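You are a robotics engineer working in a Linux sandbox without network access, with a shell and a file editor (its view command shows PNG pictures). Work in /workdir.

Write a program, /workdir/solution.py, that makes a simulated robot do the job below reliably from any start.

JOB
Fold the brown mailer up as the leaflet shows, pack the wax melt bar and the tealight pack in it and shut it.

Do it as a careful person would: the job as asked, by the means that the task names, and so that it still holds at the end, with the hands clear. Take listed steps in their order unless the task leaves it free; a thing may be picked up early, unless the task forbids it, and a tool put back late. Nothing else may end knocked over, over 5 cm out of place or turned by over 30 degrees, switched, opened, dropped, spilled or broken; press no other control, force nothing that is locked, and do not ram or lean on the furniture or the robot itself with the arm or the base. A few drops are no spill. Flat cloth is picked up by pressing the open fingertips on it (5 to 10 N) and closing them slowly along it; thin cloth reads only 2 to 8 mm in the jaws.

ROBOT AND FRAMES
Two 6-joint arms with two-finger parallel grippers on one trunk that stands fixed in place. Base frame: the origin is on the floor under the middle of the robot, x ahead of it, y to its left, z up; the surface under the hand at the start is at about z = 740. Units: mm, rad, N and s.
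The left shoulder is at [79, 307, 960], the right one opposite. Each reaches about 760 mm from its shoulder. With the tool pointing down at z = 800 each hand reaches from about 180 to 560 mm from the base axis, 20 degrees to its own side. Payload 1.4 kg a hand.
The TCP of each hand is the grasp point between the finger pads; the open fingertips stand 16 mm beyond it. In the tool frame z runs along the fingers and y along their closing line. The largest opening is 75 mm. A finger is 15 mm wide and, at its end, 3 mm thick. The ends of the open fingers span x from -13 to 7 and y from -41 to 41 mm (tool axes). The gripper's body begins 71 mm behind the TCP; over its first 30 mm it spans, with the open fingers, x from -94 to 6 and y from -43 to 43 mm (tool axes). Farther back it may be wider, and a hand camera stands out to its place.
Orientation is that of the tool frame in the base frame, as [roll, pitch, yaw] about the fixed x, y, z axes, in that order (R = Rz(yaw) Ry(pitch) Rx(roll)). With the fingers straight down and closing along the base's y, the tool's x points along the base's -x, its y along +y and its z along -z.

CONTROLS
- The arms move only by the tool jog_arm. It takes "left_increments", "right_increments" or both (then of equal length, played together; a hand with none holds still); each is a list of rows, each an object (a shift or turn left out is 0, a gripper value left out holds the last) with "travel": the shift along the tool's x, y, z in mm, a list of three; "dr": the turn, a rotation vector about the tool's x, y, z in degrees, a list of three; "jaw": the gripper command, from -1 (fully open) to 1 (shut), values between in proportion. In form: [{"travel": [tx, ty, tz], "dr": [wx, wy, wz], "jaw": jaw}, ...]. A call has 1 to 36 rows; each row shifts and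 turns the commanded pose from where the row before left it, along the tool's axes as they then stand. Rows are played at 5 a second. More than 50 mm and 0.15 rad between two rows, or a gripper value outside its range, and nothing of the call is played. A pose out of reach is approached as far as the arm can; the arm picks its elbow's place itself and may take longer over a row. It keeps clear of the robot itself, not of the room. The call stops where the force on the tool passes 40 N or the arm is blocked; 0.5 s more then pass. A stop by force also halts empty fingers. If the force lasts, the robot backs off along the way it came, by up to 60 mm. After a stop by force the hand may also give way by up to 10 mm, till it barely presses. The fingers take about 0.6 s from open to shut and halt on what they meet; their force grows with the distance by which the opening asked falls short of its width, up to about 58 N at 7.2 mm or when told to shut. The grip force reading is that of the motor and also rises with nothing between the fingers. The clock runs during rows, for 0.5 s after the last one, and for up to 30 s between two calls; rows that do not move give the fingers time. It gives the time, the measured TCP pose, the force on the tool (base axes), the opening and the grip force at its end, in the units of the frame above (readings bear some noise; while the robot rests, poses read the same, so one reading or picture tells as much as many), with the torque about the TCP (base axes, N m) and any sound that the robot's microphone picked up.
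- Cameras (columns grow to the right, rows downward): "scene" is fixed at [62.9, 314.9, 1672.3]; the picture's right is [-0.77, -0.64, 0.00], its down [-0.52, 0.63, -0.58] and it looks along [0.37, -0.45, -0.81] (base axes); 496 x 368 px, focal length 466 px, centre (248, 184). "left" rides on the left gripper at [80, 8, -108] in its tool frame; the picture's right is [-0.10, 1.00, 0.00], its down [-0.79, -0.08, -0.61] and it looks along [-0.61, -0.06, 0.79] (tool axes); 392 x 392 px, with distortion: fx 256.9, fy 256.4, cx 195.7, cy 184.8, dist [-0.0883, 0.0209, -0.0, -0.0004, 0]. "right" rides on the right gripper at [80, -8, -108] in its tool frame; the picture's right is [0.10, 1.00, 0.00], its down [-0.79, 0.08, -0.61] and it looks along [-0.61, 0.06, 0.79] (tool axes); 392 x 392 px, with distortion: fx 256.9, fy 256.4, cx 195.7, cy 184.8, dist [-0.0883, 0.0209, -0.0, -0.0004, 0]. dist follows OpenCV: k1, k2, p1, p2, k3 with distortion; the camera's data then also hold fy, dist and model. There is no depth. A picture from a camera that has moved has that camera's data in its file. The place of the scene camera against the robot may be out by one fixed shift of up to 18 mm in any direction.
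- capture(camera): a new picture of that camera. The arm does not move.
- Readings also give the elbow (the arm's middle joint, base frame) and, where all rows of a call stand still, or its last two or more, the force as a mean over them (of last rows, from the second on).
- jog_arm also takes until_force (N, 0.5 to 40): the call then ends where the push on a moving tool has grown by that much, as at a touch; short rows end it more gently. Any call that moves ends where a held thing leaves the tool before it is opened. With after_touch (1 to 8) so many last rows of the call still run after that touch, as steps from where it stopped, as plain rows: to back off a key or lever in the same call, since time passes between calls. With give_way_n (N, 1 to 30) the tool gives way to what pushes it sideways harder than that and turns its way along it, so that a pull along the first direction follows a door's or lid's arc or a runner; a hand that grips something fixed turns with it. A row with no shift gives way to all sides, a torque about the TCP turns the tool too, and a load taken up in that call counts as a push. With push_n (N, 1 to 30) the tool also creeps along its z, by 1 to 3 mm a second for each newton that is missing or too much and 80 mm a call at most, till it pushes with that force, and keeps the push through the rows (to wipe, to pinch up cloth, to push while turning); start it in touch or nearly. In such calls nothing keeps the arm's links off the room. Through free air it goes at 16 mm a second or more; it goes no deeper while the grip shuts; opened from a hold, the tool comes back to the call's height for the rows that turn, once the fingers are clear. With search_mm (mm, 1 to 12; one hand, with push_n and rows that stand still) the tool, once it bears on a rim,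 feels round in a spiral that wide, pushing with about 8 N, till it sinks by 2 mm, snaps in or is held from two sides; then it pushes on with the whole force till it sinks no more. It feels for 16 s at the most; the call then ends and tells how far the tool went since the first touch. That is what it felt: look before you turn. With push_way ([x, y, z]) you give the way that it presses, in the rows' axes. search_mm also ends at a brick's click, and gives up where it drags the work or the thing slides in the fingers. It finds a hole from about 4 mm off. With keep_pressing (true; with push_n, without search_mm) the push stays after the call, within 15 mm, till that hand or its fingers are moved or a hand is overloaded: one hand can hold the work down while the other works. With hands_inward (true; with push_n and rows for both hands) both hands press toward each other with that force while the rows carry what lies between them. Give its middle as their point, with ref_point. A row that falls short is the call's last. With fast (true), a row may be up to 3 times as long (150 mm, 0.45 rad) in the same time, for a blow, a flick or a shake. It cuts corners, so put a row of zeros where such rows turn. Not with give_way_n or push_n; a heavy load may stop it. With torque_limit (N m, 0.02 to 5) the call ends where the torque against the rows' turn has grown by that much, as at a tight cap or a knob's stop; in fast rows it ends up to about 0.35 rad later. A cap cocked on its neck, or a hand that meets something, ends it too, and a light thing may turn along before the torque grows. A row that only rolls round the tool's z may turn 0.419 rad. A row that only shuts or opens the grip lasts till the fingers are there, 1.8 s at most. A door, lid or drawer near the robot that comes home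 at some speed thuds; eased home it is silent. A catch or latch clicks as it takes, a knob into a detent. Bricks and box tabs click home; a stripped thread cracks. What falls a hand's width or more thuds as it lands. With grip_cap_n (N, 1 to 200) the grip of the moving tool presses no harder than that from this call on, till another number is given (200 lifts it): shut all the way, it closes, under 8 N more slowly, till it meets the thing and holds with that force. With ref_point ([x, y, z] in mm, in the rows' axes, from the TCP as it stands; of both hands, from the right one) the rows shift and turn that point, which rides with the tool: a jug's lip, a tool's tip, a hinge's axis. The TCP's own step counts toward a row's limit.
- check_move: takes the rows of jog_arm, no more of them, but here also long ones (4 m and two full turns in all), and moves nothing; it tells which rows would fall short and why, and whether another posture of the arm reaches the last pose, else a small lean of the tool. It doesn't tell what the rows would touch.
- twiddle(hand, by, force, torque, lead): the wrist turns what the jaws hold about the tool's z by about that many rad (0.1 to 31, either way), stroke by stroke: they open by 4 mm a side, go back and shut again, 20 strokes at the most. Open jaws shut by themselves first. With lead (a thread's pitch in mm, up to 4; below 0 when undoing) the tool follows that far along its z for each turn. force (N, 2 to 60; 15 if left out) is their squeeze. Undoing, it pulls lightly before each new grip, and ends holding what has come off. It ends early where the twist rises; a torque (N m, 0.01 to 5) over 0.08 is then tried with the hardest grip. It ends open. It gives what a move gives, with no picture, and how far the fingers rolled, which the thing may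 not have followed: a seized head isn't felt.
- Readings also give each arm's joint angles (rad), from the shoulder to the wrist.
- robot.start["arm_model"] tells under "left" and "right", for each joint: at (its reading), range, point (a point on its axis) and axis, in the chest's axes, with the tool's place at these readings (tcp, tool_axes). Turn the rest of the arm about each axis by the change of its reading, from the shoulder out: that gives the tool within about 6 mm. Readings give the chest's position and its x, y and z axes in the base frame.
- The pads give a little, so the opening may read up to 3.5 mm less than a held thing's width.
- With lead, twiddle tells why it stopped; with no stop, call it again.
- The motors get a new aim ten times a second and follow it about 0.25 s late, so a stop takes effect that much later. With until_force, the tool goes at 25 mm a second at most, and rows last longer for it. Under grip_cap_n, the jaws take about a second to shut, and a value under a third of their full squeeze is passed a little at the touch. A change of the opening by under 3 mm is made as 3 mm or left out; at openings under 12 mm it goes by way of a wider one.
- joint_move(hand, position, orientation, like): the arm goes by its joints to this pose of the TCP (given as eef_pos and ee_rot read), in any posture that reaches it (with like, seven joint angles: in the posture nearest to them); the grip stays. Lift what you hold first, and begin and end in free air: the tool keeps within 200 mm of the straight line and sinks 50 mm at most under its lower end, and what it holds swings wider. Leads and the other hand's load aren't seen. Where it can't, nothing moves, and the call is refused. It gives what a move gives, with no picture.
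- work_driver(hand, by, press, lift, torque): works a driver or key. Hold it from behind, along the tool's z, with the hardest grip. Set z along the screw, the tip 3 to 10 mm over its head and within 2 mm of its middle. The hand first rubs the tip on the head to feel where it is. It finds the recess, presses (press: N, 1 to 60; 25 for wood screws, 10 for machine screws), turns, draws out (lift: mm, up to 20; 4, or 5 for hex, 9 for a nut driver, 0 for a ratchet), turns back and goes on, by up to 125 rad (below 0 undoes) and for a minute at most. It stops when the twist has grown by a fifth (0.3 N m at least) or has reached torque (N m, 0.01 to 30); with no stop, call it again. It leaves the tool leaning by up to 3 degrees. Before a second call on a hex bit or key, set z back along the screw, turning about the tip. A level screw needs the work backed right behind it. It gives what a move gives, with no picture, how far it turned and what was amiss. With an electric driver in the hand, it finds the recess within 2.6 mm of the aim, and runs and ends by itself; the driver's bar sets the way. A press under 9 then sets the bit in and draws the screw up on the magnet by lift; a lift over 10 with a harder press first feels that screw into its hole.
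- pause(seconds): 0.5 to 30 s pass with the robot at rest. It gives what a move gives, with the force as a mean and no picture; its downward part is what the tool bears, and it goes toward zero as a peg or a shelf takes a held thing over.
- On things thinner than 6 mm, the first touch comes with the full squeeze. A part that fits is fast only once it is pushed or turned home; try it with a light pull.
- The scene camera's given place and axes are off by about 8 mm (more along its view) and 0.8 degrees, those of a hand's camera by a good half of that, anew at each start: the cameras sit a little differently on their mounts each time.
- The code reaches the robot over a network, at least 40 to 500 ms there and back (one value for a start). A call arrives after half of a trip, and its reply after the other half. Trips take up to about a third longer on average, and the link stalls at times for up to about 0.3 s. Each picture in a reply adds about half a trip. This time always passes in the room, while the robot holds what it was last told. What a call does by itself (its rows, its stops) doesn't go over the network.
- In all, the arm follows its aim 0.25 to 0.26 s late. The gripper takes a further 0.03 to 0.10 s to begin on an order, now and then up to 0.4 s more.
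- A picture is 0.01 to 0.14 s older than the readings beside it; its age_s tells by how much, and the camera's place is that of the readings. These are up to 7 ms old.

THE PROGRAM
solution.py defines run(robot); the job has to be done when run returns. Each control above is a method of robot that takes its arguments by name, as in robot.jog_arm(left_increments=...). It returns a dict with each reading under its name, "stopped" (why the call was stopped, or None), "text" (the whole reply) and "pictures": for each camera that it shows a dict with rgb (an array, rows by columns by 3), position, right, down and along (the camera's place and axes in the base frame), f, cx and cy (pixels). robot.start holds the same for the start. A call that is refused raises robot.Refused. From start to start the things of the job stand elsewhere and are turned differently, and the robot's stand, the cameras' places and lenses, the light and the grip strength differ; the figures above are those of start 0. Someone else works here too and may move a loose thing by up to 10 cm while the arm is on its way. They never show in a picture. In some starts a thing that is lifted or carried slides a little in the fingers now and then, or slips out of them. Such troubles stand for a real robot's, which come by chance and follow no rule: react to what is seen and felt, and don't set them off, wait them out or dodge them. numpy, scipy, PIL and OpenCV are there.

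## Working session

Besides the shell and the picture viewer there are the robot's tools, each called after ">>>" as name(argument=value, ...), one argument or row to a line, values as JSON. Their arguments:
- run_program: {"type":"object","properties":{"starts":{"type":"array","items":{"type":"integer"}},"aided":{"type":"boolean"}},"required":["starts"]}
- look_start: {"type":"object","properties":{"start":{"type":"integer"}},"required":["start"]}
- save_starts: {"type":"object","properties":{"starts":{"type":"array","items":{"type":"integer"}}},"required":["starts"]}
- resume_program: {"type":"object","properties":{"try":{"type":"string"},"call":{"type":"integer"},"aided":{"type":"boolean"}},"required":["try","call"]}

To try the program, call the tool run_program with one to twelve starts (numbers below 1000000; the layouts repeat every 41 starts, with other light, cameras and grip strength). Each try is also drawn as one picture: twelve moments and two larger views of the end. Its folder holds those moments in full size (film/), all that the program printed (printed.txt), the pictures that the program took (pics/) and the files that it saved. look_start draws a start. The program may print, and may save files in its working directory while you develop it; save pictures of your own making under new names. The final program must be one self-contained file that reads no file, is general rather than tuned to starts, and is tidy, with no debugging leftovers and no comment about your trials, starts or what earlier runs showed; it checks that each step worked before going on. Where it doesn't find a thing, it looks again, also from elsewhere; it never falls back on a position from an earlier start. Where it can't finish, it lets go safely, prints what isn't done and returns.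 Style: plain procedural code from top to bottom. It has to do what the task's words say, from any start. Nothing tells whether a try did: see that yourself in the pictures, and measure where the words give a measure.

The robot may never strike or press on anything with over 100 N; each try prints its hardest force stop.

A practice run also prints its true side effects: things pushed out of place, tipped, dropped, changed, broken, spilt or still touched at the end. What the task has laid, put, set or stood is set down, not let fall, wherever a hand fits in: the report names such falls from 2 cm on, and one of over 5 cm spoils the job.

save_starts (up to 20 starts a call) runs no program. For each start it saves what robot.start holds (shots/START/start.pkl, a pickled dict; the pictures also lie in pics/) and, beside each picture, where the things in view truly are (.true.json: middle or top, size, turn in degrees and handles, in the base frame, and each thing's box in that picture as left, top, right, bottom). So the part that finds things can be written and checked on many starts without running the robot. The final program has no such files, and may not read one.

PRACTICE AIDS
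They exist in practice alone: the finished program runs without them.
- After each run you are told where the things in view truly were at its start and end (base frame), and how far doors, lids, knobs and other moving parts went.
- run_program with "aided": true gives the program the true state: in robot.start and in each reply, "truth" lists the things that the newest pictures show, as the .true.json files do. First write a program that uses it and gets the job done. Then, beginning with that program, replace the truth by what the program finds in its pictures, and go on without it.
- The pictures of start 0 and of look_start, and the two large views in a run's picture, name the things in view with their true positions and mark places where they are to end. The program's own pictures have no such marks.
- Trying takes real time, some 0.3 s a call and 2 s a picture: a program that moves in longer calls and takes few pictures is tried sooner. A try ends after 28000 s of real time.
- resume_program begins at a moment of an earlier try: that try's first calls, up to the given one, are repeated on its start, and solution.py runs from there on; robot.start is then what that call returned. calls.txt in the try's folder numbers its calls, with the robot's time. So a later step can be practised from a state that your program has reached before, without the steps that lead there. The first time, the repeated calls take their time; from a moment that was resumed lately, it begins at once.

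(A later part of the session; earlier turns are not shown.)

```bash
cd /workdir/dev; sed -n 1,330p job.py
```

```text
# ---------------------------------------------------------------- places on the mailer
# The mailer's frame has its origin under the middle of the base, y toward the lid and z up.

def place(point, along, edge, force=(0, 0, 0), opening=None, side="right"):
    """A waypoint given in the mailer's frame; for the left hand x is mirrored."""
    flip = vec(SIGN[side], 1, 1)
    return way(state.box @ tool(flip * point, flip * along, flip * edge), state.box[:3, :3] @ (flip * force), opening)


def where(side):
    return apply(invert(state.box), tip(side)[:3, 3])


def slope(degrees, end=BACK):
    """The direction up a front or back wall that stands at this angle."""
    return vec(0, end * cosd(degrees), sind(degrees))


def on_wall(x, degrees, radius, end):
    return vec(x, end * HALF_DEPTH, 1.5) + radius * slope(degrees, end)


def swung(side, pose, point, axis, degrees):
    """The pose turned about a line of the mailer's frame."""
    flip = vec(SIGN[side], 1, 1)
    hinge = state.box @ frame(origin=flip * point)
    return hinge @ frame(about(flip * axis, SIGN[side] * degrees)) @ invert(hinge) @ pose


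def both(make):
    return {side: make(side) for side in SIDES}


def hold_down(side, y, elevation, end, force=16):
    """Press the flat card onto the table with shut fingers."""
    point, along = vec(0, y, 3), -slope(elevation, end)
    move(speed=160, **{side: place(point - 70 * along, along, -EX, opening=0)})
    move(rest=1, **{side: way(touch(side, place(point, along, -EX).pose), -force * EZ)})


def ease_off(side):
    """Let the push of a hand die away where it stands."""
    state.arms[side].goal = read_joints(side)
    move(rest=2, **{side: goal(side)})


def back_off(side, distance, opening=None):
    ease_off(side)
    pose = goal(side)
    move(speed=140, **{side: [way(pose, opening=opening)] * (1 if opening is None else 3) + [pose @ frame(origin=(0, 0, -distance))]})
    state.arms[side].grip = None
    anchor(side)


def pinch(side, point, grip):
    """Shut the fingers on a wall of the mailer."""
    move(rest=4, options=dict(grip_cap_n=200), **{side: way(point.pose, opening=0)})
    state.arms[side].grip = grip
    if not 1.0 < opening_of(side) < 12:
        raise Trouble(f"the {side} hand missed the {grip}")


def check(name, least):
    if state.angles[name] < least:
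        raise Trouble(f"the {name} panel does not stay folded")


def is_placed(target, mm, degrees):
    return np.linalg.norm((target - state.box)[:2, 3]) < mm and abs(wrap(heading(state.box) - heading(target))) < degrees


def free_middle(left, right):
    """The y nearest to the robot's middle that leaves this much room to the items on either side."""
    low, high = state.items["tealight pack"][1, 3] + 60 + right, state.items["wax melt bar"][1, 3] - 50 - left
    return np.clip(np.clip(0, low, high) if low < high else (low + high) / 2, -125, 80)


# ---------------------------------------------------------------- the flat blank, with its lid to the left

def slide_blank(target):
    """One stroke: both hands press on the flat blank and slide it toward `target`; they go farther, as they slip."""
    middle, press = vec(0, 60, 0), 12
    swing = np.clip(1.35 * wrap(heading(target) - heading(state.box)), -50, 50)
    shift = 1.15 * (apply(target, middle) - apply(state.box, middle))

    def blank(share):
        centre = apply(state.box, middle) + share * shift
        return flat_pose(*centre[:2], heading(state.box) + share * swing) @ frame(origin=-middle)

    def choose_spot(side):
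        spots = np.array([(x, y, 3) for x in range(-195, 196, 10) for y in range(-85, 251, 10) if abs(x) <= 55 or abs(y) <= 25], float)
        tracks = np.array([apply(blank(share), spots) for share in (0, 0.5, 1)])
        reach = np.linalg.norm((tracks - state.arms[side].points[0])[..., :2], axis=2)
        awkward = np.maximum(345 - tracks[..., 0], reach - 500).clip(0).max(0)
        outward = -SIGN[side] * (tracks - apply(blank(0.5), middle))[..., 1].mean(0)
        return spots[np.argmax(np.minimum(outward, 170) - 5 * awkward)]

    def hand(side, share, height=0, force=(0, 0, 0)):
        return way(tool(apply(blank(share), grips[side]) + height * EZ, vec(0.15, 0.35 * SIGN[side], -1), -EX), force, 0)

    grips = both(choose_spot)
    move(speed=200, **both(lambda side: [hand(side, 0, 70), hand(side, 0, 12)]))
    move(speed=35, rest=1, **both(lambda side: hand(side, 0, -4)))
    grips = both(lambda side: apply(invert(blank(0)), tip(side)[:3, 3]))
    paths = both(lambda side: [hand(side, 0, 0, -press * EZ)] * 2)
    for side in SIDES:
        for share in np.linspace(0.25, 1, 4):
            along = unit(apply(blank(share), grips[side]) - apply(blank(share - 0.25), grips[side]))
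            paths[side].append(hand(side, share, 0, press * (0.45 * along - EZ)))
    move(speed=150, rest=1, **paths)
    for side in SIDES:
        state.arms[side].goal = read_joints(side)
    move(speed=200, **both(lambda side: [goal(side), goal(side), frame(origin=(0, 0, 140)) @ goal(side)]))
    expect(box=blank(0.75), mm=25, degrees=12)


def bring_blank():
    target = flat_pose(WORK_X, free_middle(250, 250) - 75, 3)
    for _ in range(10):
        if is_placed(target, 18, 7):
            return
        slide_blank(target)
        look()
    raise Trouble("the blank does not slide to where both hands reach it")


def lift_edge(push, top):
    """Push on the tuck flap's edge with one open finger of the left hand and carry it up by friction."""
    gap, lean = 60, 8
    lengths = vec(WALL, LID, FLAP)

    def finger(y, z, degrees, force=(0, 0, 0)):
        return place(vec(0, y, z) + gap / 2 * slope(degrees, FRONT), -slope(90 - degrees), -EX, force, gap)

    def contact():
        return (where("left") - gap / 2 * slope(lean, FRONT))[1:]

    edge = HALF_DEPTH + lengths.sum()
    move(speed=160, left=[finger(edge + 12, max(contact()[1], 40), lean), finger(edge + 11, 20, lean)])
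    touch("left", finger(edge + 10, 0, lean).pose, depth=4)
    y, z = contact()
    move(speed=20, rest=1, left=[finger(y, z, lean, (0, -force, -3)) for force in np.linspace(0, 8, 5)])
    move(speed=20, left=finger(contact()[0], z, lean, (0, -push, -2)))
    y, path = contact()[0] - lengths.sum(), []
    for root in np.arange(1.5, top + 0.1, 1.5):
        bends = np.cumsum([root, 1.15 * root, 0.4 * min(root, 16)])
        point = vec(y + lengths @ cosd(bends), z + lengths @ sind(bends))
        path.append(finger(*point, lean + bends[2], -push * slope(bends[2]) + (0.8 + root / 12) * slope(bends[2] + 90)))
    move(speed=60, rest=top // 3, left=path)
    move(speed=150, left=finger(*point + vec(32, 0), lean + bends[2]))


def lift_lid():
    """Bend the lid up a little, so that a finger can get under it."""
    move(speed=160, right=place(vec(0, -40, 100), -slope(56, FRONT), -EX, opening=0), left=place(vec(0, 255, 130), -slope(82), -EX, opening=60))
    look()
    hold_down("right", -6, 56, FRONT)
    for attempt in range(4):
        lift_edge(5 + attempt, 9)
        lift_edge(7.5 + attempt, 21)
        expect(mm=3, degrees=2, back=(4, 4), lid=(4, 4), flap=(2, 3))
        look()
        if corner("flap", (0, FLAP_TIP))[2] > 10:
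            return
    raise Trouble("the lid does not come off the table")


def scoop(radius, degrees, end, force=0.0):
    """Shut fingers that come from behind the lid, at a place measured from the front or back crease."""
    point = vec(0, end * HALF_DEPTH, 1.5) + radius * slope(degrees)
    return place(point, -slope(np.interp(point[2], (5, 40), (42, 35))), -EX, force * slope(degrees + 90), 0)


def reach_under(edge, depth=14):
    move(speed=140, left=[scoop(edge + 55, 20, BACK), scoop(edge + 35, 7, BACK), scoop(edge + 20, 0.5, BACK)])
    move(speed=50, left=scoop(edge - depth, 0.5, BACK))


def bend_wall(side, end, start, peak, hold, beyond=0.0, radius=47):
    """Push a wall or the tuck flap over from outside and keep it there while the crease sets."""
    def finger(degrees, force=0.0):
        point = on_wall(0, degrees, radius, end) - 5 * slope(degrees + 90, end) + beyond * EY
        return place(point, -slope(42 if degrees < 40 else 38, end), -EX, force * slope(degrees + 90, end), 0)

    force = peak / 25
    move(speed=70, **{side: [finger(a, force * a / peak) for a in np.linspace(start, peak, 8)]})
    for _ in range(2):
        behind = (goal(side) - tip(side))[:3, 3] @ state.box[:3, :3] @ slope(peak + 90, end)
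        force += np.clip(0.25 * behind, -3, 3)
        move(rest=2 * hold, **{side: finger(peak, force)})
    peek('peak')
    move(speed=80, **{side: [finger(a) for a in np.linspace(peak - 10, 45, 6)]})


def crease_flap():
    if state.angles["flap"] > 50:
        return
    bring_blank()
    lift_lid()
    reach_under(WALL + LID + FLAP, 18)
    back_off("right", 40)
    hold_down("right", 178, 48, FRONT, 14)
    bend_wall("left", BACK, 8, 122, 3, WALL + LID, 42)
    back_off("right", 90)
    back_off("left", 90)
    expect(mm=5, degrees=3, back=(3, 3), lid=(2, 3), flap=(65, 15))
    look()
    check("flap", 50)


def start_front_crease():
    """With the front wall held on the table, swing the rest of the blank up about the front crease."""
    if state.angles["front"] > 18:
        return
    hold_down("right", -78, 50, FRONT)
    reach_under(WALL + LID)
    move(speed=120, rest=8, left=[scoop(radius, degrees, FRONT, 1.5) for radius, degrees in
                                  ((245, 10), (240, 22), (230, 35), (220, 50), (215, 65), (212, 78), (210, 88))])
    peek('peak')
    move(speed=140, left=[scoop(215, 65, FRONT), scoop(225, 45, FRONT), scoop(250, 22, FRONT), scoop(340, 14, FRONT)])
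    move(speed=30, right=[goal("right"), place(on_wall(0, 50, 30, FRONT) + 4 * EZ, -slope(60, FRONT), -EX)])
    move(speed=140, right=[place(vec(0, -85, 85), -slope(60, FRONT), -EX), place(vec(0, -150, 80), -slope(45, FRONT), -EX)],
         left=[place(vec(0, 300, 200), -slope(50), -EX), place(vec(0, 70, 170), -slope(75), -EX)])
    expect(mm=10, degrees=6, tilt=(12, 8), front=(35, 15), back=(3, 5), lid=(3, 4))
    look()
    check("front", 18)


def raise_front_wall():
    if state.angles["front"] > 74:
        return
    hold_down("left", 30, 75, BACK)
    move(speed=100, right=[place(vec(0, -135, 20), -slope(42, FRONT), -EX, opening=0), place(vec(0, -100, 8), -slope(42, FRONT), -EX)])
    bend_wall("right", FRONT, 25, 152, 8)
    back_off("left", 150)
    back_off("right", 70)
    expect(mm=6, degrees=4, tilt=(14, 8), front=(82, 10), back=(3, 5))
    look()
    check("front", 74)


def raise_back_wall():
    if state.angles["back"] > 45:
        return
    move(speed=160, right=[place(vec(0, -110, 130), -slope(55, FRONT), -EX), place(vec(0, -35, 100), -slope(70, FRONT), -EX)],
         left=[place(vec(0, 220, 230), -slope(50), -EX), place(vec(0, 300, 130), -slope(35), -EX)])
    hold_down("right", 0, 71, FRONT)
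    expect(mm=3, degrees=2, front=(None, 5))
    look()
    reach_under(WALL + LID)
    move(speed=100, left=[scoop(145, degrees, BACK, 1) for degrees in (12, 24, 36, 48)]
         + [scoop(120, 56, BACK, 1.5), scoop(90, 62, BACK, 2), scoop(76, 32, BACK, 1), scoop(50, 50, BACK, 1.5)])
    bend_wall("left", BACK, 60, 108, 3)
    back_off("right", 130)
    move(speed=160, left=[scoop(170, 25, BACK), scoop(260, 40, BACK)])
    expect(mm=8, degrees=5, front=(None, 5), back=(59, 10), lid=(8, 10), flap=(None, 5))
    look()
    check("back", 45)


# ---------------------------------------------------------------- turning the lid away from the robot

def front_pinch(side, radius, lean, opening=None):
    """Fingers astride the front wall, leaning toward their own side."""
    degrees = state.angles["front"]
    along = -cosd(lean) * slope(degrees, FRONT) - sind(lean) * EX
    return place(on_wall(48 if lean else 35, degrees, radius, FRONT), along, EX if lean else -EX, opening=opening, side=side)


def hold_front(side, lean=30):
    if state.arms[side].grip == "front wall":
        return
    move(speed=150, **{side: [front_pinch(side, 135, lean, 40), front_pinch(side, 95, lean)]})
    look()
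    move(speed=70, rest=1, **{side: [front_pinch(side, 75, lean), front_pinch(side, 38, lean)]})
    pinch(side, front_pinch(side, 38, lean), "front wall")


def carry_box(side, y, degrees=-90, x=WORK_X):
    """Slide the pinched mailer to another place on the table."""
    target = flat_pose(x, y, degrees)
    if is_placed(target, 12, 5):
        return
    grip = invert(state.box) @ goal(side)
    raised = frame(origin=(0, 0, 3))
    move(speed=90, **{side: [raised @ blend(state.box, target, share) @ grip for share in np.linspace(0, 1, 7)] + [target @ grip]})
    expect(box=target, mm=10, degrees=6, front=(None, 3))


def turn_mailer():
    if heading(state.box) < -50:
        return
    note_items(state.views + [take_view("scene")])
    hold_front("right", 0)
    middle = free_middle(250, 250)
    move(speed=200, left=tool(vec(330, middle + 330, 960), vec(0.2, -0.2, -1), -EX))
    carry_box("right", middle, -62)
    back_off("right", 70, 40)
    move(speed=200, right=tool(vec(330, middle - 260, 900), vec(0.2, 0.4, -1), -EX))
    look()


# ---------------------------------------------------------------- ears and side walls

def side_finger(side, point, elevation, lean=25, force=(0, 0, 0), gap=0):
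    """The inner fingertip of a hand that comes from its own side, leaning away from the lid."""
    down = vec(-cosd(elevation), 0, -sind(elevation))
    middle = vec(*point) + gap / 2 * vec(sind(elevation), 0, -cosd(elevation))
    return place(middle, cosd(lean) * down + sind(lean) * EY, -EY, force, gap, side)


def beside(side):
    return side_finger(side, (190, -80, 150), 42, 10)


def push_ear(side, end, peak):
    name = "front" if end == FRONT else "back"
    if state.angles[f"{side} {name} ear"] > 68:
        return

    def finger(degrees, radius=36, force=0.0):
        inward = slope(state.angles[name] + 90, end)
        out, ahead = cosd(degrees) * EX + sind(degrees) * inward, cosd(degrees) * inward - sind(degrees) * EX
        point = on_wall(84.9, state.angles[name], 30, end) + radius * out - 5 * ahead
        return side_finger(side, point, 32, 20 + 10 * end, -force * EX)

    move(speed=150, **{side: [finger(-10, 85), finger(-16, 50), finger(-20)]})
    move(speed=50, rest=30, **{side: [finger(a, force=max(0, a - 30) / 60) for a in np.linspace(0, peak, 8)]})
    peek('peak')
```

```bash
cd /workdir/dev; sed -n 330,761p job.py
```

```text
    peek('peak')
    move(speed=90, **{side: [finger(a) for a in np.linspace(peak - 15, 50, 4)] + [finger(30, 80), side_finger(side, (190, -20, 100), 45)]})
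    expect(mm=4, degrees=3, **{name: (None, 5), f"{side} {name} ear": (83, 15)})
    look()
    check(f"{side} {name} ear", 68)


def fold_ears(side):
    holder = OTHER[side]
    move(speed=150, rest=2, **{holder: way(goal(holder), -14 * EZ), side: side_finger(side, (190, -20, 100), 45)})
    look()
    push_ear(side, FRONT, 143)
    push_ear(side, BACK, 148)


def fold_right_ears():
    hold_front("left")
    carry_box("left", free_middle(250, 250))
    fold_ears("right")
    move(speed=150, right=side_finger("right", (150, -30, 140), 70))


def fold_left_ears():
    hold_front("right")
    if state.arms["left"].grip:
        back_off("left", 90, 40)
    expect(mm=4, degrees=3, front=(None, 5))
    fold_ears("left")


def raise_side(side):
    """The other hand tips the mailer, so that this one gets under the side wall and can push it up."""
    if state.angles[side + " outer"] > 35:
        return
    holder = OTHER[side]
    held = goal(holder)
    move(speed=120, **{holder: [way(held, -3 * EZ), way(swung(side, held, vec(-88, 0, 0), EY, -9), -3 * EZ)],
                       side: [side_finger(side, (250, 0, 75), 40), side_finger(side, (243, 0, 40), 40)]})
    peek('tipped')
    move(speed=70, **{side: [side_finger(side, (236, 0, 16), 40), side_finger(side, (203, 0, 16), 40)]})
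    move(speed=60, **{holder: [way(held), way(held, -14 * EZ)], side: side_finger(side, (195, 0, 30), 38)})
    move(speed=80, **{side: [side_finger(side, (160, 0, 45), 35), side_finger(side, (120, 0, 48), 35)]})
    move(speed=60, rest=10, **{side: side_finger(side, (92, 0, 48), 35, force=-2 * EX)})
    move(speed=100, **{side: [side_finger(side, (130, 0, 40), 35), side_finger(side, (200, 0, 50), 35)]})
    expect(mm=6, degrees=4, front=(None, 5), back=(None, 4), **{side + " outer": (50, 15), side + " top": (2, 4), side + " inner": (2, 4)})
    look()
    check(side + " outer", 35)


def raise_left_side():
    hold_front("right")
    raise_side("left")
    move(speed=150, left=side_finger("left", (290, 0, 110), 45))
    carry_box("right", free_middle(180, 250), x=WORK_X - 20)
    held, angle = goal("right"), state.angles["front"]
    hinge = on_wall(0, 0, 0, FRONT)
    move(speed=40, rest=5, right=way(swung("right", held, hinge, EX, angle - 95), -10 * EZ))
    move(speed=40, right=swung("right", held, hinge, EX, angle - 87))
    back_off("right", 90, 40)
    expect(mm=8, degrees=5, front=(85, 4))
    look()


def ear_pinch(wall, back=0, force=(0, 0, 0), opening=None):
    """The right hand's fingers astride the right back ear."""
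    point = on_wall(88, wall, 34, BACK) + 22 * slope(wall + 90) + back * slope(wall + 65)
    return place(point, -slope(wall + 54), -EY, force, opening)


def lid_finger(side, point, lid, elevation, swing=0, gap=0, push=(0, 0, 0)):
    """The front fingertip at (across, up the lid, off its inner face); the hand comes from its own side."""
    axes = np.stack([EX, slope(90 + lid), slope(180 + lid)], 1)
    back = vec(cosd(elevation) * cosd(swing), sind(elevation), cosd(elevation) * sind(swing))
    middle = vec(*point) - gap / 2 * vec(-sind(swing), 0, cosd(swing))
    return place(on_wall(0, 90, WALL, BACK) + axes @ middle, -axes @ back, -axes[:, 1], axes @ push, gap, side)


def wing_pinch(side, wing, radius=30, gap=0, lid=None):
    """Fingers astride a wing of the lid that stands at this angle."""
    point = vec(77 + radius * cosd(wing), 50 + 0.3 * (radius - 30), radius * sind(wing)) + gap / 2 * vec(-sind(wing), 0, cosd(wing))
    return lid_finger(side, point, state.angles["back"] - 90 + state.angles["lid"] if lid is None else lid, 14, wing, gap)


def bend_lid_back():
    """The left hand twists the lid back by its wing, out of the way of the hands."""
    if state.angles["lid"] < -24:
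        return
    move(speed=150, left=[wing_pinch("left", 0, 125, 50), wing_pinch("left", 0, 90, 50)])
    look()
    move(speed=80, left=[wing_pinch("left", 0, 70, 50), wing_pinch("left", 0, 24, 50)])
    pinch("left", wing_pinch("left", 0, 24), "wing")
    move(speed=70, rest=10, left=[wing_pinch("left", 0, 24, lid=a) for a in np.linspace(state.angles["lid"], -70, 6)])
    peek('lid back')
    move(speed=90, left=[wing_pinch("left", 0, 24, lid=a) for a in (-55, -40)])
    back_off("left", 80, 40)
    move(speed=150, left=[side_finger("left", (240, 0, 120), 35), side_finger("left", (205, 0, 55), 35)])
    expect(mm=6, degrees=4, back=(85, 6), lid=(-36, 8))
    look()
    if state.angles["lid"] > -24:
        raise Trouble("the lid does not stay bent back")


def square_back_wall():
    """The right hand takes the back wall by its ear and holds it upright."""
    wall = state.angles["back"]
    move(speed=150, right=[ear_pinch(wall, 110, opening=40), ear_pinch(wall, 60)])
    look()
    wall = state.angles["back"]
    move(speed=60, rest=1, right=[ear_pinch(wall, 45), ear_pinch(wall)])
    pinch("right", ear_pinch(wall), "back ear")
    command = 88
    move(speed=50, rest=2, right=[ear_pinch(a, 0, -3 * k * EZ) for k, a in enumerate(np.linspace(wall, command, 5))])
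    expect(mm=6, degrees=4, tilt=(1, 3), back=(87, 8), **{"right back ear": (88, 4)})
    look()
    check("back", 75)
    bend_lid_back()
    move(speed=150, left=side_finger("left", (205, 0, 55), 35))
    for _ in range(4):
        if abs(state.angles["back"] - 86.5) < 3:
            return
        command += np.clip(86.5 - state.angles["back"], -8, 8)
        move(speed=50, rest=2, right=ear_pinch(command, 0, -12 * EZ))
        expect(mm=4, degrees=3, back=(86.5, 6))
        look()
    raise Trouble("the back wall cannot be held upright")


def straddle(side, inner, outer, down=0):
    """Open fingers with their tips at two places (x, z) of the side wall's cross-section."""
    across = vec(*outer) - inner
    elevation = 90 + np.degrees(np.arctan2(across[1], across[0]))
    return side_finger(side, (inner[0], -4, inner[1]), elevation, 25, -down * EZ, np.linalg.norm(across))


def astride(side, z, gap, down=0):
    return side_finger(side, (85 - gap / 2, -4, z), 90, 25, -down * EZ, gap)


def roll_side(side):
    """One finger keeps the outer wall upright while the other rolls the inner wall over the ears."""
    move(speed=70, **{side: [side_finger(side, (130, 0, 48), 35), side_finger(side, (102, 0, 48), 35)]})
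    move(speed=80, **{side: [side_finger(side, (108, 0, 70), 35, gap=20), side_finger(side, (112, 0, 100), 35, gap=60), straddle(side, (60, 106), (102, 44))]})
    move(speed=50, **{side: straddle(side, (36, 70), (96, 38), 1)})
    move(speed=40, **{side: [straddle(side, (38, 42), (93, 28), 2), straddle(side, (50, 22), (92, 17), 2), straddle(side, (58, 14), (91, 13))]})
    peek('rolled')


def seat_side(side):
    """Squeeze the double wall and rock it, so that the tab sweeps across its slot. True when it has clicked."""
    move(speed=30, rest=5, options=dict(grip_cap_n=200), **{side: astride(side, 17, 0)})
    ease_off(side)
    grip, pivot = goal(side), vec(abs(where(side)[0]), 0, 45)

    def rocked(degrees, down=0, gap=0):
        return way(swung(side, grip, pivot, EY, degrees), -down * EZ, gap)

    clicks = state.clicks
    for down in (0, 12, 16):
        move(rest=1, **{side: rocked(0, gap=14)})
        move(rest=5, options=dict(grip_cap_n=10), **{side: rocked(6)})
        for degrees in (6, 4.5, 3, 2, 1, 0, -1):
            if state.clicks == clicks:
                move(rest=1, **{side: rocked(degrees, down)})
        move(rest=1, **{side: rocked(0)})
        if state.clicks > clicks:
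            break
    peek('seated %d %d' % (down, degrees))
    move(rest=1, options=dict(grip_cap_n=200), **{side: astride(side, 24, 28)})
    expect(mm=5, degrees=3, front=(89, 3), back=(89, 3), **{side + " outer": (89.6, 1), side + " top": (82, 4), side + " inner": (97, 4),
                                                           side + " front ear": (89.5, 1), side + " back ear": (89.5, 1)})
    if state.clicks > clicks:
        state.locked |= {"front", "back"} | {f"{side} {part}" for part in ("outer", "top", "inner", "front ear", "back ear")}
    return state.clicks > clicks


def close_side(side):
    roll_side(side)
    if not seat_side(side):
        raise Trouble(f"the {side} side wall does not click home")


def close_left_side():
    if "left outer" not in state.locked:
        square_back_wall()
        close_side("left")


def hold_side(side):
    """Take the mailer by a finished side wall."""
    if not state.arms[OTHER[side]].grip:
        move(speed=150, **{side: astride(side, 110, 36)})
        look()
    move(speed=70, **{side: astride(side, 30, 28)})
    pinch(side, astride(side, 30, 0), "side wall")


def close_right_side():
    if "right outer" in state.locked:
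        return
    hold_side("left")
    if state.arms["right"].grip:
        back_off("right", 90, 40)
    fly(right=side_finger("right", (200, -30, 140), 50))
    carry_box("left", free_middle(180, 250))
    move(rest=1, left=way(goal("left"), -12 * EZ))
    look()
    raise_side("right")
    close_side("right")
    move(speed=120, right=[astride("right", 100, 30), beside("right")])
    ease_off("left")
    centre_box()


def centre_box():
    """Bring the open box to where both hands reach all of it."""
    y = free_middle(180, 180)
    if not is_placed(flat_pose(WORK_X, y, -90), 20, 7):
        if not state.arms["left"].grip:
            hold_side("left")
        carry_box("left", y)
    if state.arms["left"].grip:
        back_off("left", 80, 34)
        fly(left=beside("left"))
        look()


# ---------------------------------------------------------------- packing

def above(pose, height):
    return frame(origin=(0, 0, height)) @ pose


def leaning(pose):
    """The grip on an item: a little off its middle, and leaning the way of the camera."""
    return pose @ frame(about(EY, -14), (10, 0, 0))


def grasp_of(side, item):
    """Of the two ways to take an item across its width, the one with the camera on the outer side if the wrist allows."""
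    outward = item[:3, 0] * np.sign(-SIGN[side] * item[1, 0] + 1e-9)
    choices = [tool(item[:3, 3] + 7 * EZ, -EZ, way_round * outward) for way_round in (1, -1)]
    return choices[int(abs(posture(side, choices[0])[0][5]) > 1.9)]


def locate(side, name):
    """Look down on an item until it shows clearly under the hand; where it does not show, look along the table."""
    places = [flat_pose(x, -SIGN[side] * y, 90) for y in (330, 450, 210) for x in (440, 330)]
    guess = state.items[name]
    for _ in range(10):
        fly(**{side: way(above(grasp_of(side, guess), 125), opening=72)})
        score, found = find_item(take_view(side), name)
        if score > 0.75 and np.linalg.norm((found - guess)[:2, 3]) < 30:
            state.items[name] = found
            return found
        if score < 0.4:
            score, found = find_item(take_view("scene"), name)
            if score < 0.62 or np.linalg.norm((found - guess)[:2, 3]) < 30:
                found, places = places[0], places[1:] + places[:1]
        guess = found
    raise Trouble(f"the {name} is not to be found")


def is_packed(side, name, floor):
    score, found = find_item(take_view(side), name, floor)
    print('  packed', round(score, 2), None if found is None else (invert(state.box) @ found)[:2, 3])
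    return score > 0.4 and (abs((invert(state.box) @ found)[:2, 3]) < (45, 35)).all()


def pack(side, name, floor):
    def check_grip():
        if not 34 < opening_of(side) < 48:
            raise Trouble(f"the {name} is not between the fingers")

    def inside(x, height):
        return leaning(place(vec(x, 0, height + 7), -EZ, EX, side=side).pose)

    if state.arms[side].grip != name:
        if name in state.tried:
            fly(**{side: way(inside(25, 110), opening=72)})
            if is_packed(side, name, floor):
                return fly(**{side: beside(side)})
        grasp = leaning(grasp_of(side, locate(side, name)))
        report_item(name)
        move(speed=100, rest=1, **{side: [above(grasp, 50), grasp]})
        move(rest=6, options=dict(grip_cap_n=14), **{side: way(grasp, opening=0)})
        check_grip()
        state.arms[side].grip = name
        state.tried.add(name)
        move(speed=130, **{side: above(grasp, 90)})
        check_grip()
    fly(speed=160, **{side: inside(190, 95)})
    check_grip()
    move(speed=120, **{side: inside(30, 95)})
    look()
    check_grip()
    move(speed=60, rest=1, **{side: [inside(0, 85), inside(0, 65), inside(0, floor - 1)]})
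    check_grip()
    show(side, 'down')
    move(rest=2, **{side: way(goal(side), opening=52)})
    state.arms[side].grip = None
    move(speed=100, options=dict(grip_cap_n=200), **{side: [inside(0, 80), way(inside(25, 110), opening=72)]})
    if not is_packed(side, name, floor):
        raise Trouble(f"the {name} does not lie in the mailer")
    fly(**{side: beside(side)})
    expect(mm=6, degrees=3)


def pack_tealights():
    pack("right", "tealight pack", 3)


def pack_wax():
    pack("left", "wax melt bar", 22)


# ---------------------------------------------------------------- wings, tuck flap and lid

def wing_corner(side, x, off, gap=50, force=0, swing=6):
    """The front fingertip on the wing's outer face, the other one behind the lid."""
    return lid_finger(side, (x, 46 + 0.3 * (x - 56), off), state.angles["lid"], 21, swing, gap, -force * EX)


def crease_wings():
    """Both hands pinch the wings and turn them in, one after the other."""
    if min(state.angles[side + " lid wing"] for side in SIDES) > 42:
        return
    look()
    centre_box()
    fly(**both(lambda side: wing_pinch(side, 8, 110, 50)))
    move(speed=100, **both(lambda side: wing_pinch(side, 8, 85, 50)))
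    look()
    move(speed=70, **both(lambda side: [wing_pinch(side, 8, 70, 50), wing_pinch(side, 8, 30, 50)]))
    move(rest=6, options=dict(grip_cap_n=12), **both(lambda side: wing_pinch(side, 8)))
    expect(box=flat_pose(WORK_X, np.clip(state.box[1, 3], -50, 50), -90), mm=8, degrees=4)
    move(speed=60, **both(lambda side: [wing_pinch(side, 25), wing_pinch(side, 45)]))
    for left, right in (((60, 75, 90, 102, 112), (45,) * 5), ((98, 84, 70, 58, 52, 52, 52), (45, 50, 60, 75, 90, 102, 112)), ((54, 56, 58, 58), (98, 84, 70, 60))):
        move(speed=100, rest=2, left=[wing_pinch("left", a) for a in left], right=[wing_pinch("right", a) for a in right])
        peek('wing')
    move(speed=110, options=dict(grip_cap_n=200),
         **both(lambda side: [wing_pinch(side, 58, gap=30)] * 3 + [wing_pinch(side, 56, 85, 30), wing_pinch(side, 30, 90, 50), wing_corner(side, 140, 29)]))
    expect(lid=(None, 4), flap=(None, 5), **{side + " lid wing": (57, 12) for side in SIDES})
    look()
    for side in SIDES:
        check(side + " lid wing", 42)


def fold_wings():
    """Both hands push the wings in and clamp them flat on the lid, so that they stay past upright."""
    move(speed=50, **both(lambda side: [wing_corner(side, x, 30, force=force) for x, force in ((125, 0), (100, 0), (86, 1), (76, 2), (67, 2.5))]))
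    peek('in')
    move(speed=35, **both(lambda side: [wing_corner(side, 58, 29, 40, 2, 4), wing_corner(side, 56, 16, 20, 1, 2)]))
    move(speed=30, rest=20, options=dict(grip_cap_n=20), **both(lambda side: wing_corner(side, 56, 1.5, 0, swing=0)))
    peek('clamped')
    move(speed=70, options=dict(grip_cap_n=200), **both(lambda side: [wing_corner(side, 56, 30, 44), wing_corner(side, 66, 36), wing_corner(side, 140, 36)]))
    expect(mm=8, degrees=4, lid=(None, 4), flap=(None, 8), **{side + " lid wing": (98, 12) for side in SIDES})
    look()
    for side in SIDES:
        check(side + " lid wing", 85)


def on_lid(lid, up, off=0.0):
    return on_wall(0, 90, WALL, BACK) + up * slope(90 + lid) + off * slope(lid)


def flap_finger(lid, flap, off=5, force=0, radius=36):
    point = on_lid(lid, LID) + radius * slope(90 + lid + flap) + off * slope(lid + flap)
    ahead = np.interp(lid + flap, (60, 170), (0.1, 0.62))
    return place(point + 2 * EX, -vec(0.5, -ahead, 0.72), -EY, -force * slope(lid + flap), 0)


def lid_pusher(lid, off=7, force=0):
    return place(on_lid(lid, 78, off) + 2 * EX, -vec(0.62, -0.05, 0.75), -EY, -force * slope(lid), 0, "left")


def shut_lid():
    """The right fingertip bends the tuck flap and guides it behind the front wall while the left one brings the lid down."""
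    lid, flap = state.angles["lid"], state.angles["flap"]
    move(speed=150, **both(lambda side: lid_finger(side, (170, 110, 30), lid, 30)))
    fly(right=flap_finger(lid, flap, 40), left=side_finger("left", (130, 20, 190), 50))
    look()
    move(speed=60, right=[flap_finger(lid, flap)] + [flap_finger(a, flap + b, force=1) for a, b in ((-12, 5), (2, 12), (14, 22), (22, 30))])
    peek('lid up')
    move(speed=100, left=[lid_pusher(22, 40), lid_pusher(22, 14)])
    stages = ((26, 94, 2), (35, 100, 2.5), (43, 112, 3), (50, 117, 3.3), (57, 117, 3.6), (65, 113, 4))
    move(speed=30, left=[lid_pusher(a, force=force) for a, b, force in stages],
         right=[flap_finger(a, b, force=(b - 60) / 20, radius=min(36, 86 - a)) for a, b, force in stages])
    peek('tucked')
    move(speed=60, left=lid_pusher(70, force=4), right=[flap_finger(65, 113, 25, radius=15), flap_finger(63, 115, 80, radius=-30)])
    move(speed=40, rest=10, left=[lid_pusher(78, force=5), lid_pusher(85, force=6), lid_pusher(91, force=8)])
    move(speed=60, left=[lid_pusher(90), lid_pusher(90, 110)])
    expect(mm=10, degrees=6, lid=(91, 4), flap=(88, 2), **{side + " lid wing": (None, 2) for side in SIDES})
    look()


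# ---------------------------------------------------------------- the whole job

def overlook(y=170):
    fly(**both(lambda side: way(tool(vec(320, -SIGN[side] * y, 950), -EZ, -EX), opening=75)))


def survey():
    """Find the blank and the items, and learn how the hands' cameras sit."""
    views = [take_view(camera, picture) for camera, picture in state.robot.start["pictures"].items()]
    note_items(views)
    for y in (170, 300, 420):
        overlook(y)
        views = [take_view(camera) for camera in ("scene", *SIDES)]
        for view in views[1:]:
            state.arms[view.camera].mount = find_mount(view.camera, view.picture)
        found = search(views, state.belief)
        if quality(found) > SURE:
            settle(views, found)
        note_items(views)
        if state.views and len(state.items) == len(ITEMS):
            return
    raise Trouble("the blank and both items are not to be found")


def stand_clear():
    """Let go of the mailer and draw both hands back the way they point."""
    for side in SIDES:
        arm = state.arms[side]
        if arm.grip in ITEMS and opening_of(side) > 30:
            move(speed=80, **{side: above(goal(side), max(0, TABLE_Z + 110 - goal(side)[2, 3]))})
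        elif goal(side)[2, 3] < TABLE_Z + 190:
            back_off(side, 130, max(opening_of(side), 36) if arm.grip else None)
            move(speed=140, options=dict(grip_cap_n=200), **{side: above(goal(side), max(0, TABLE_Z + 200 - goal(side)[2, 3]))})
    fly(**{side: way(tool(vec(320, -SIGN[side] * 200, 950), -EZ, -EX), opening=75) for side in SIDES if state.arms[side].grip not in ITEMS})


STEPS = [survey, crease_flap, start_front_crease, raise_front_wall, raise_back_wall, turn_mailer, fold_right_ears, fold_left_ears,
         raise_left_side, close_left_side, close_right_side, pack_tealights, pack_wax, crease_wings, fold_wings, shut_lid]
```

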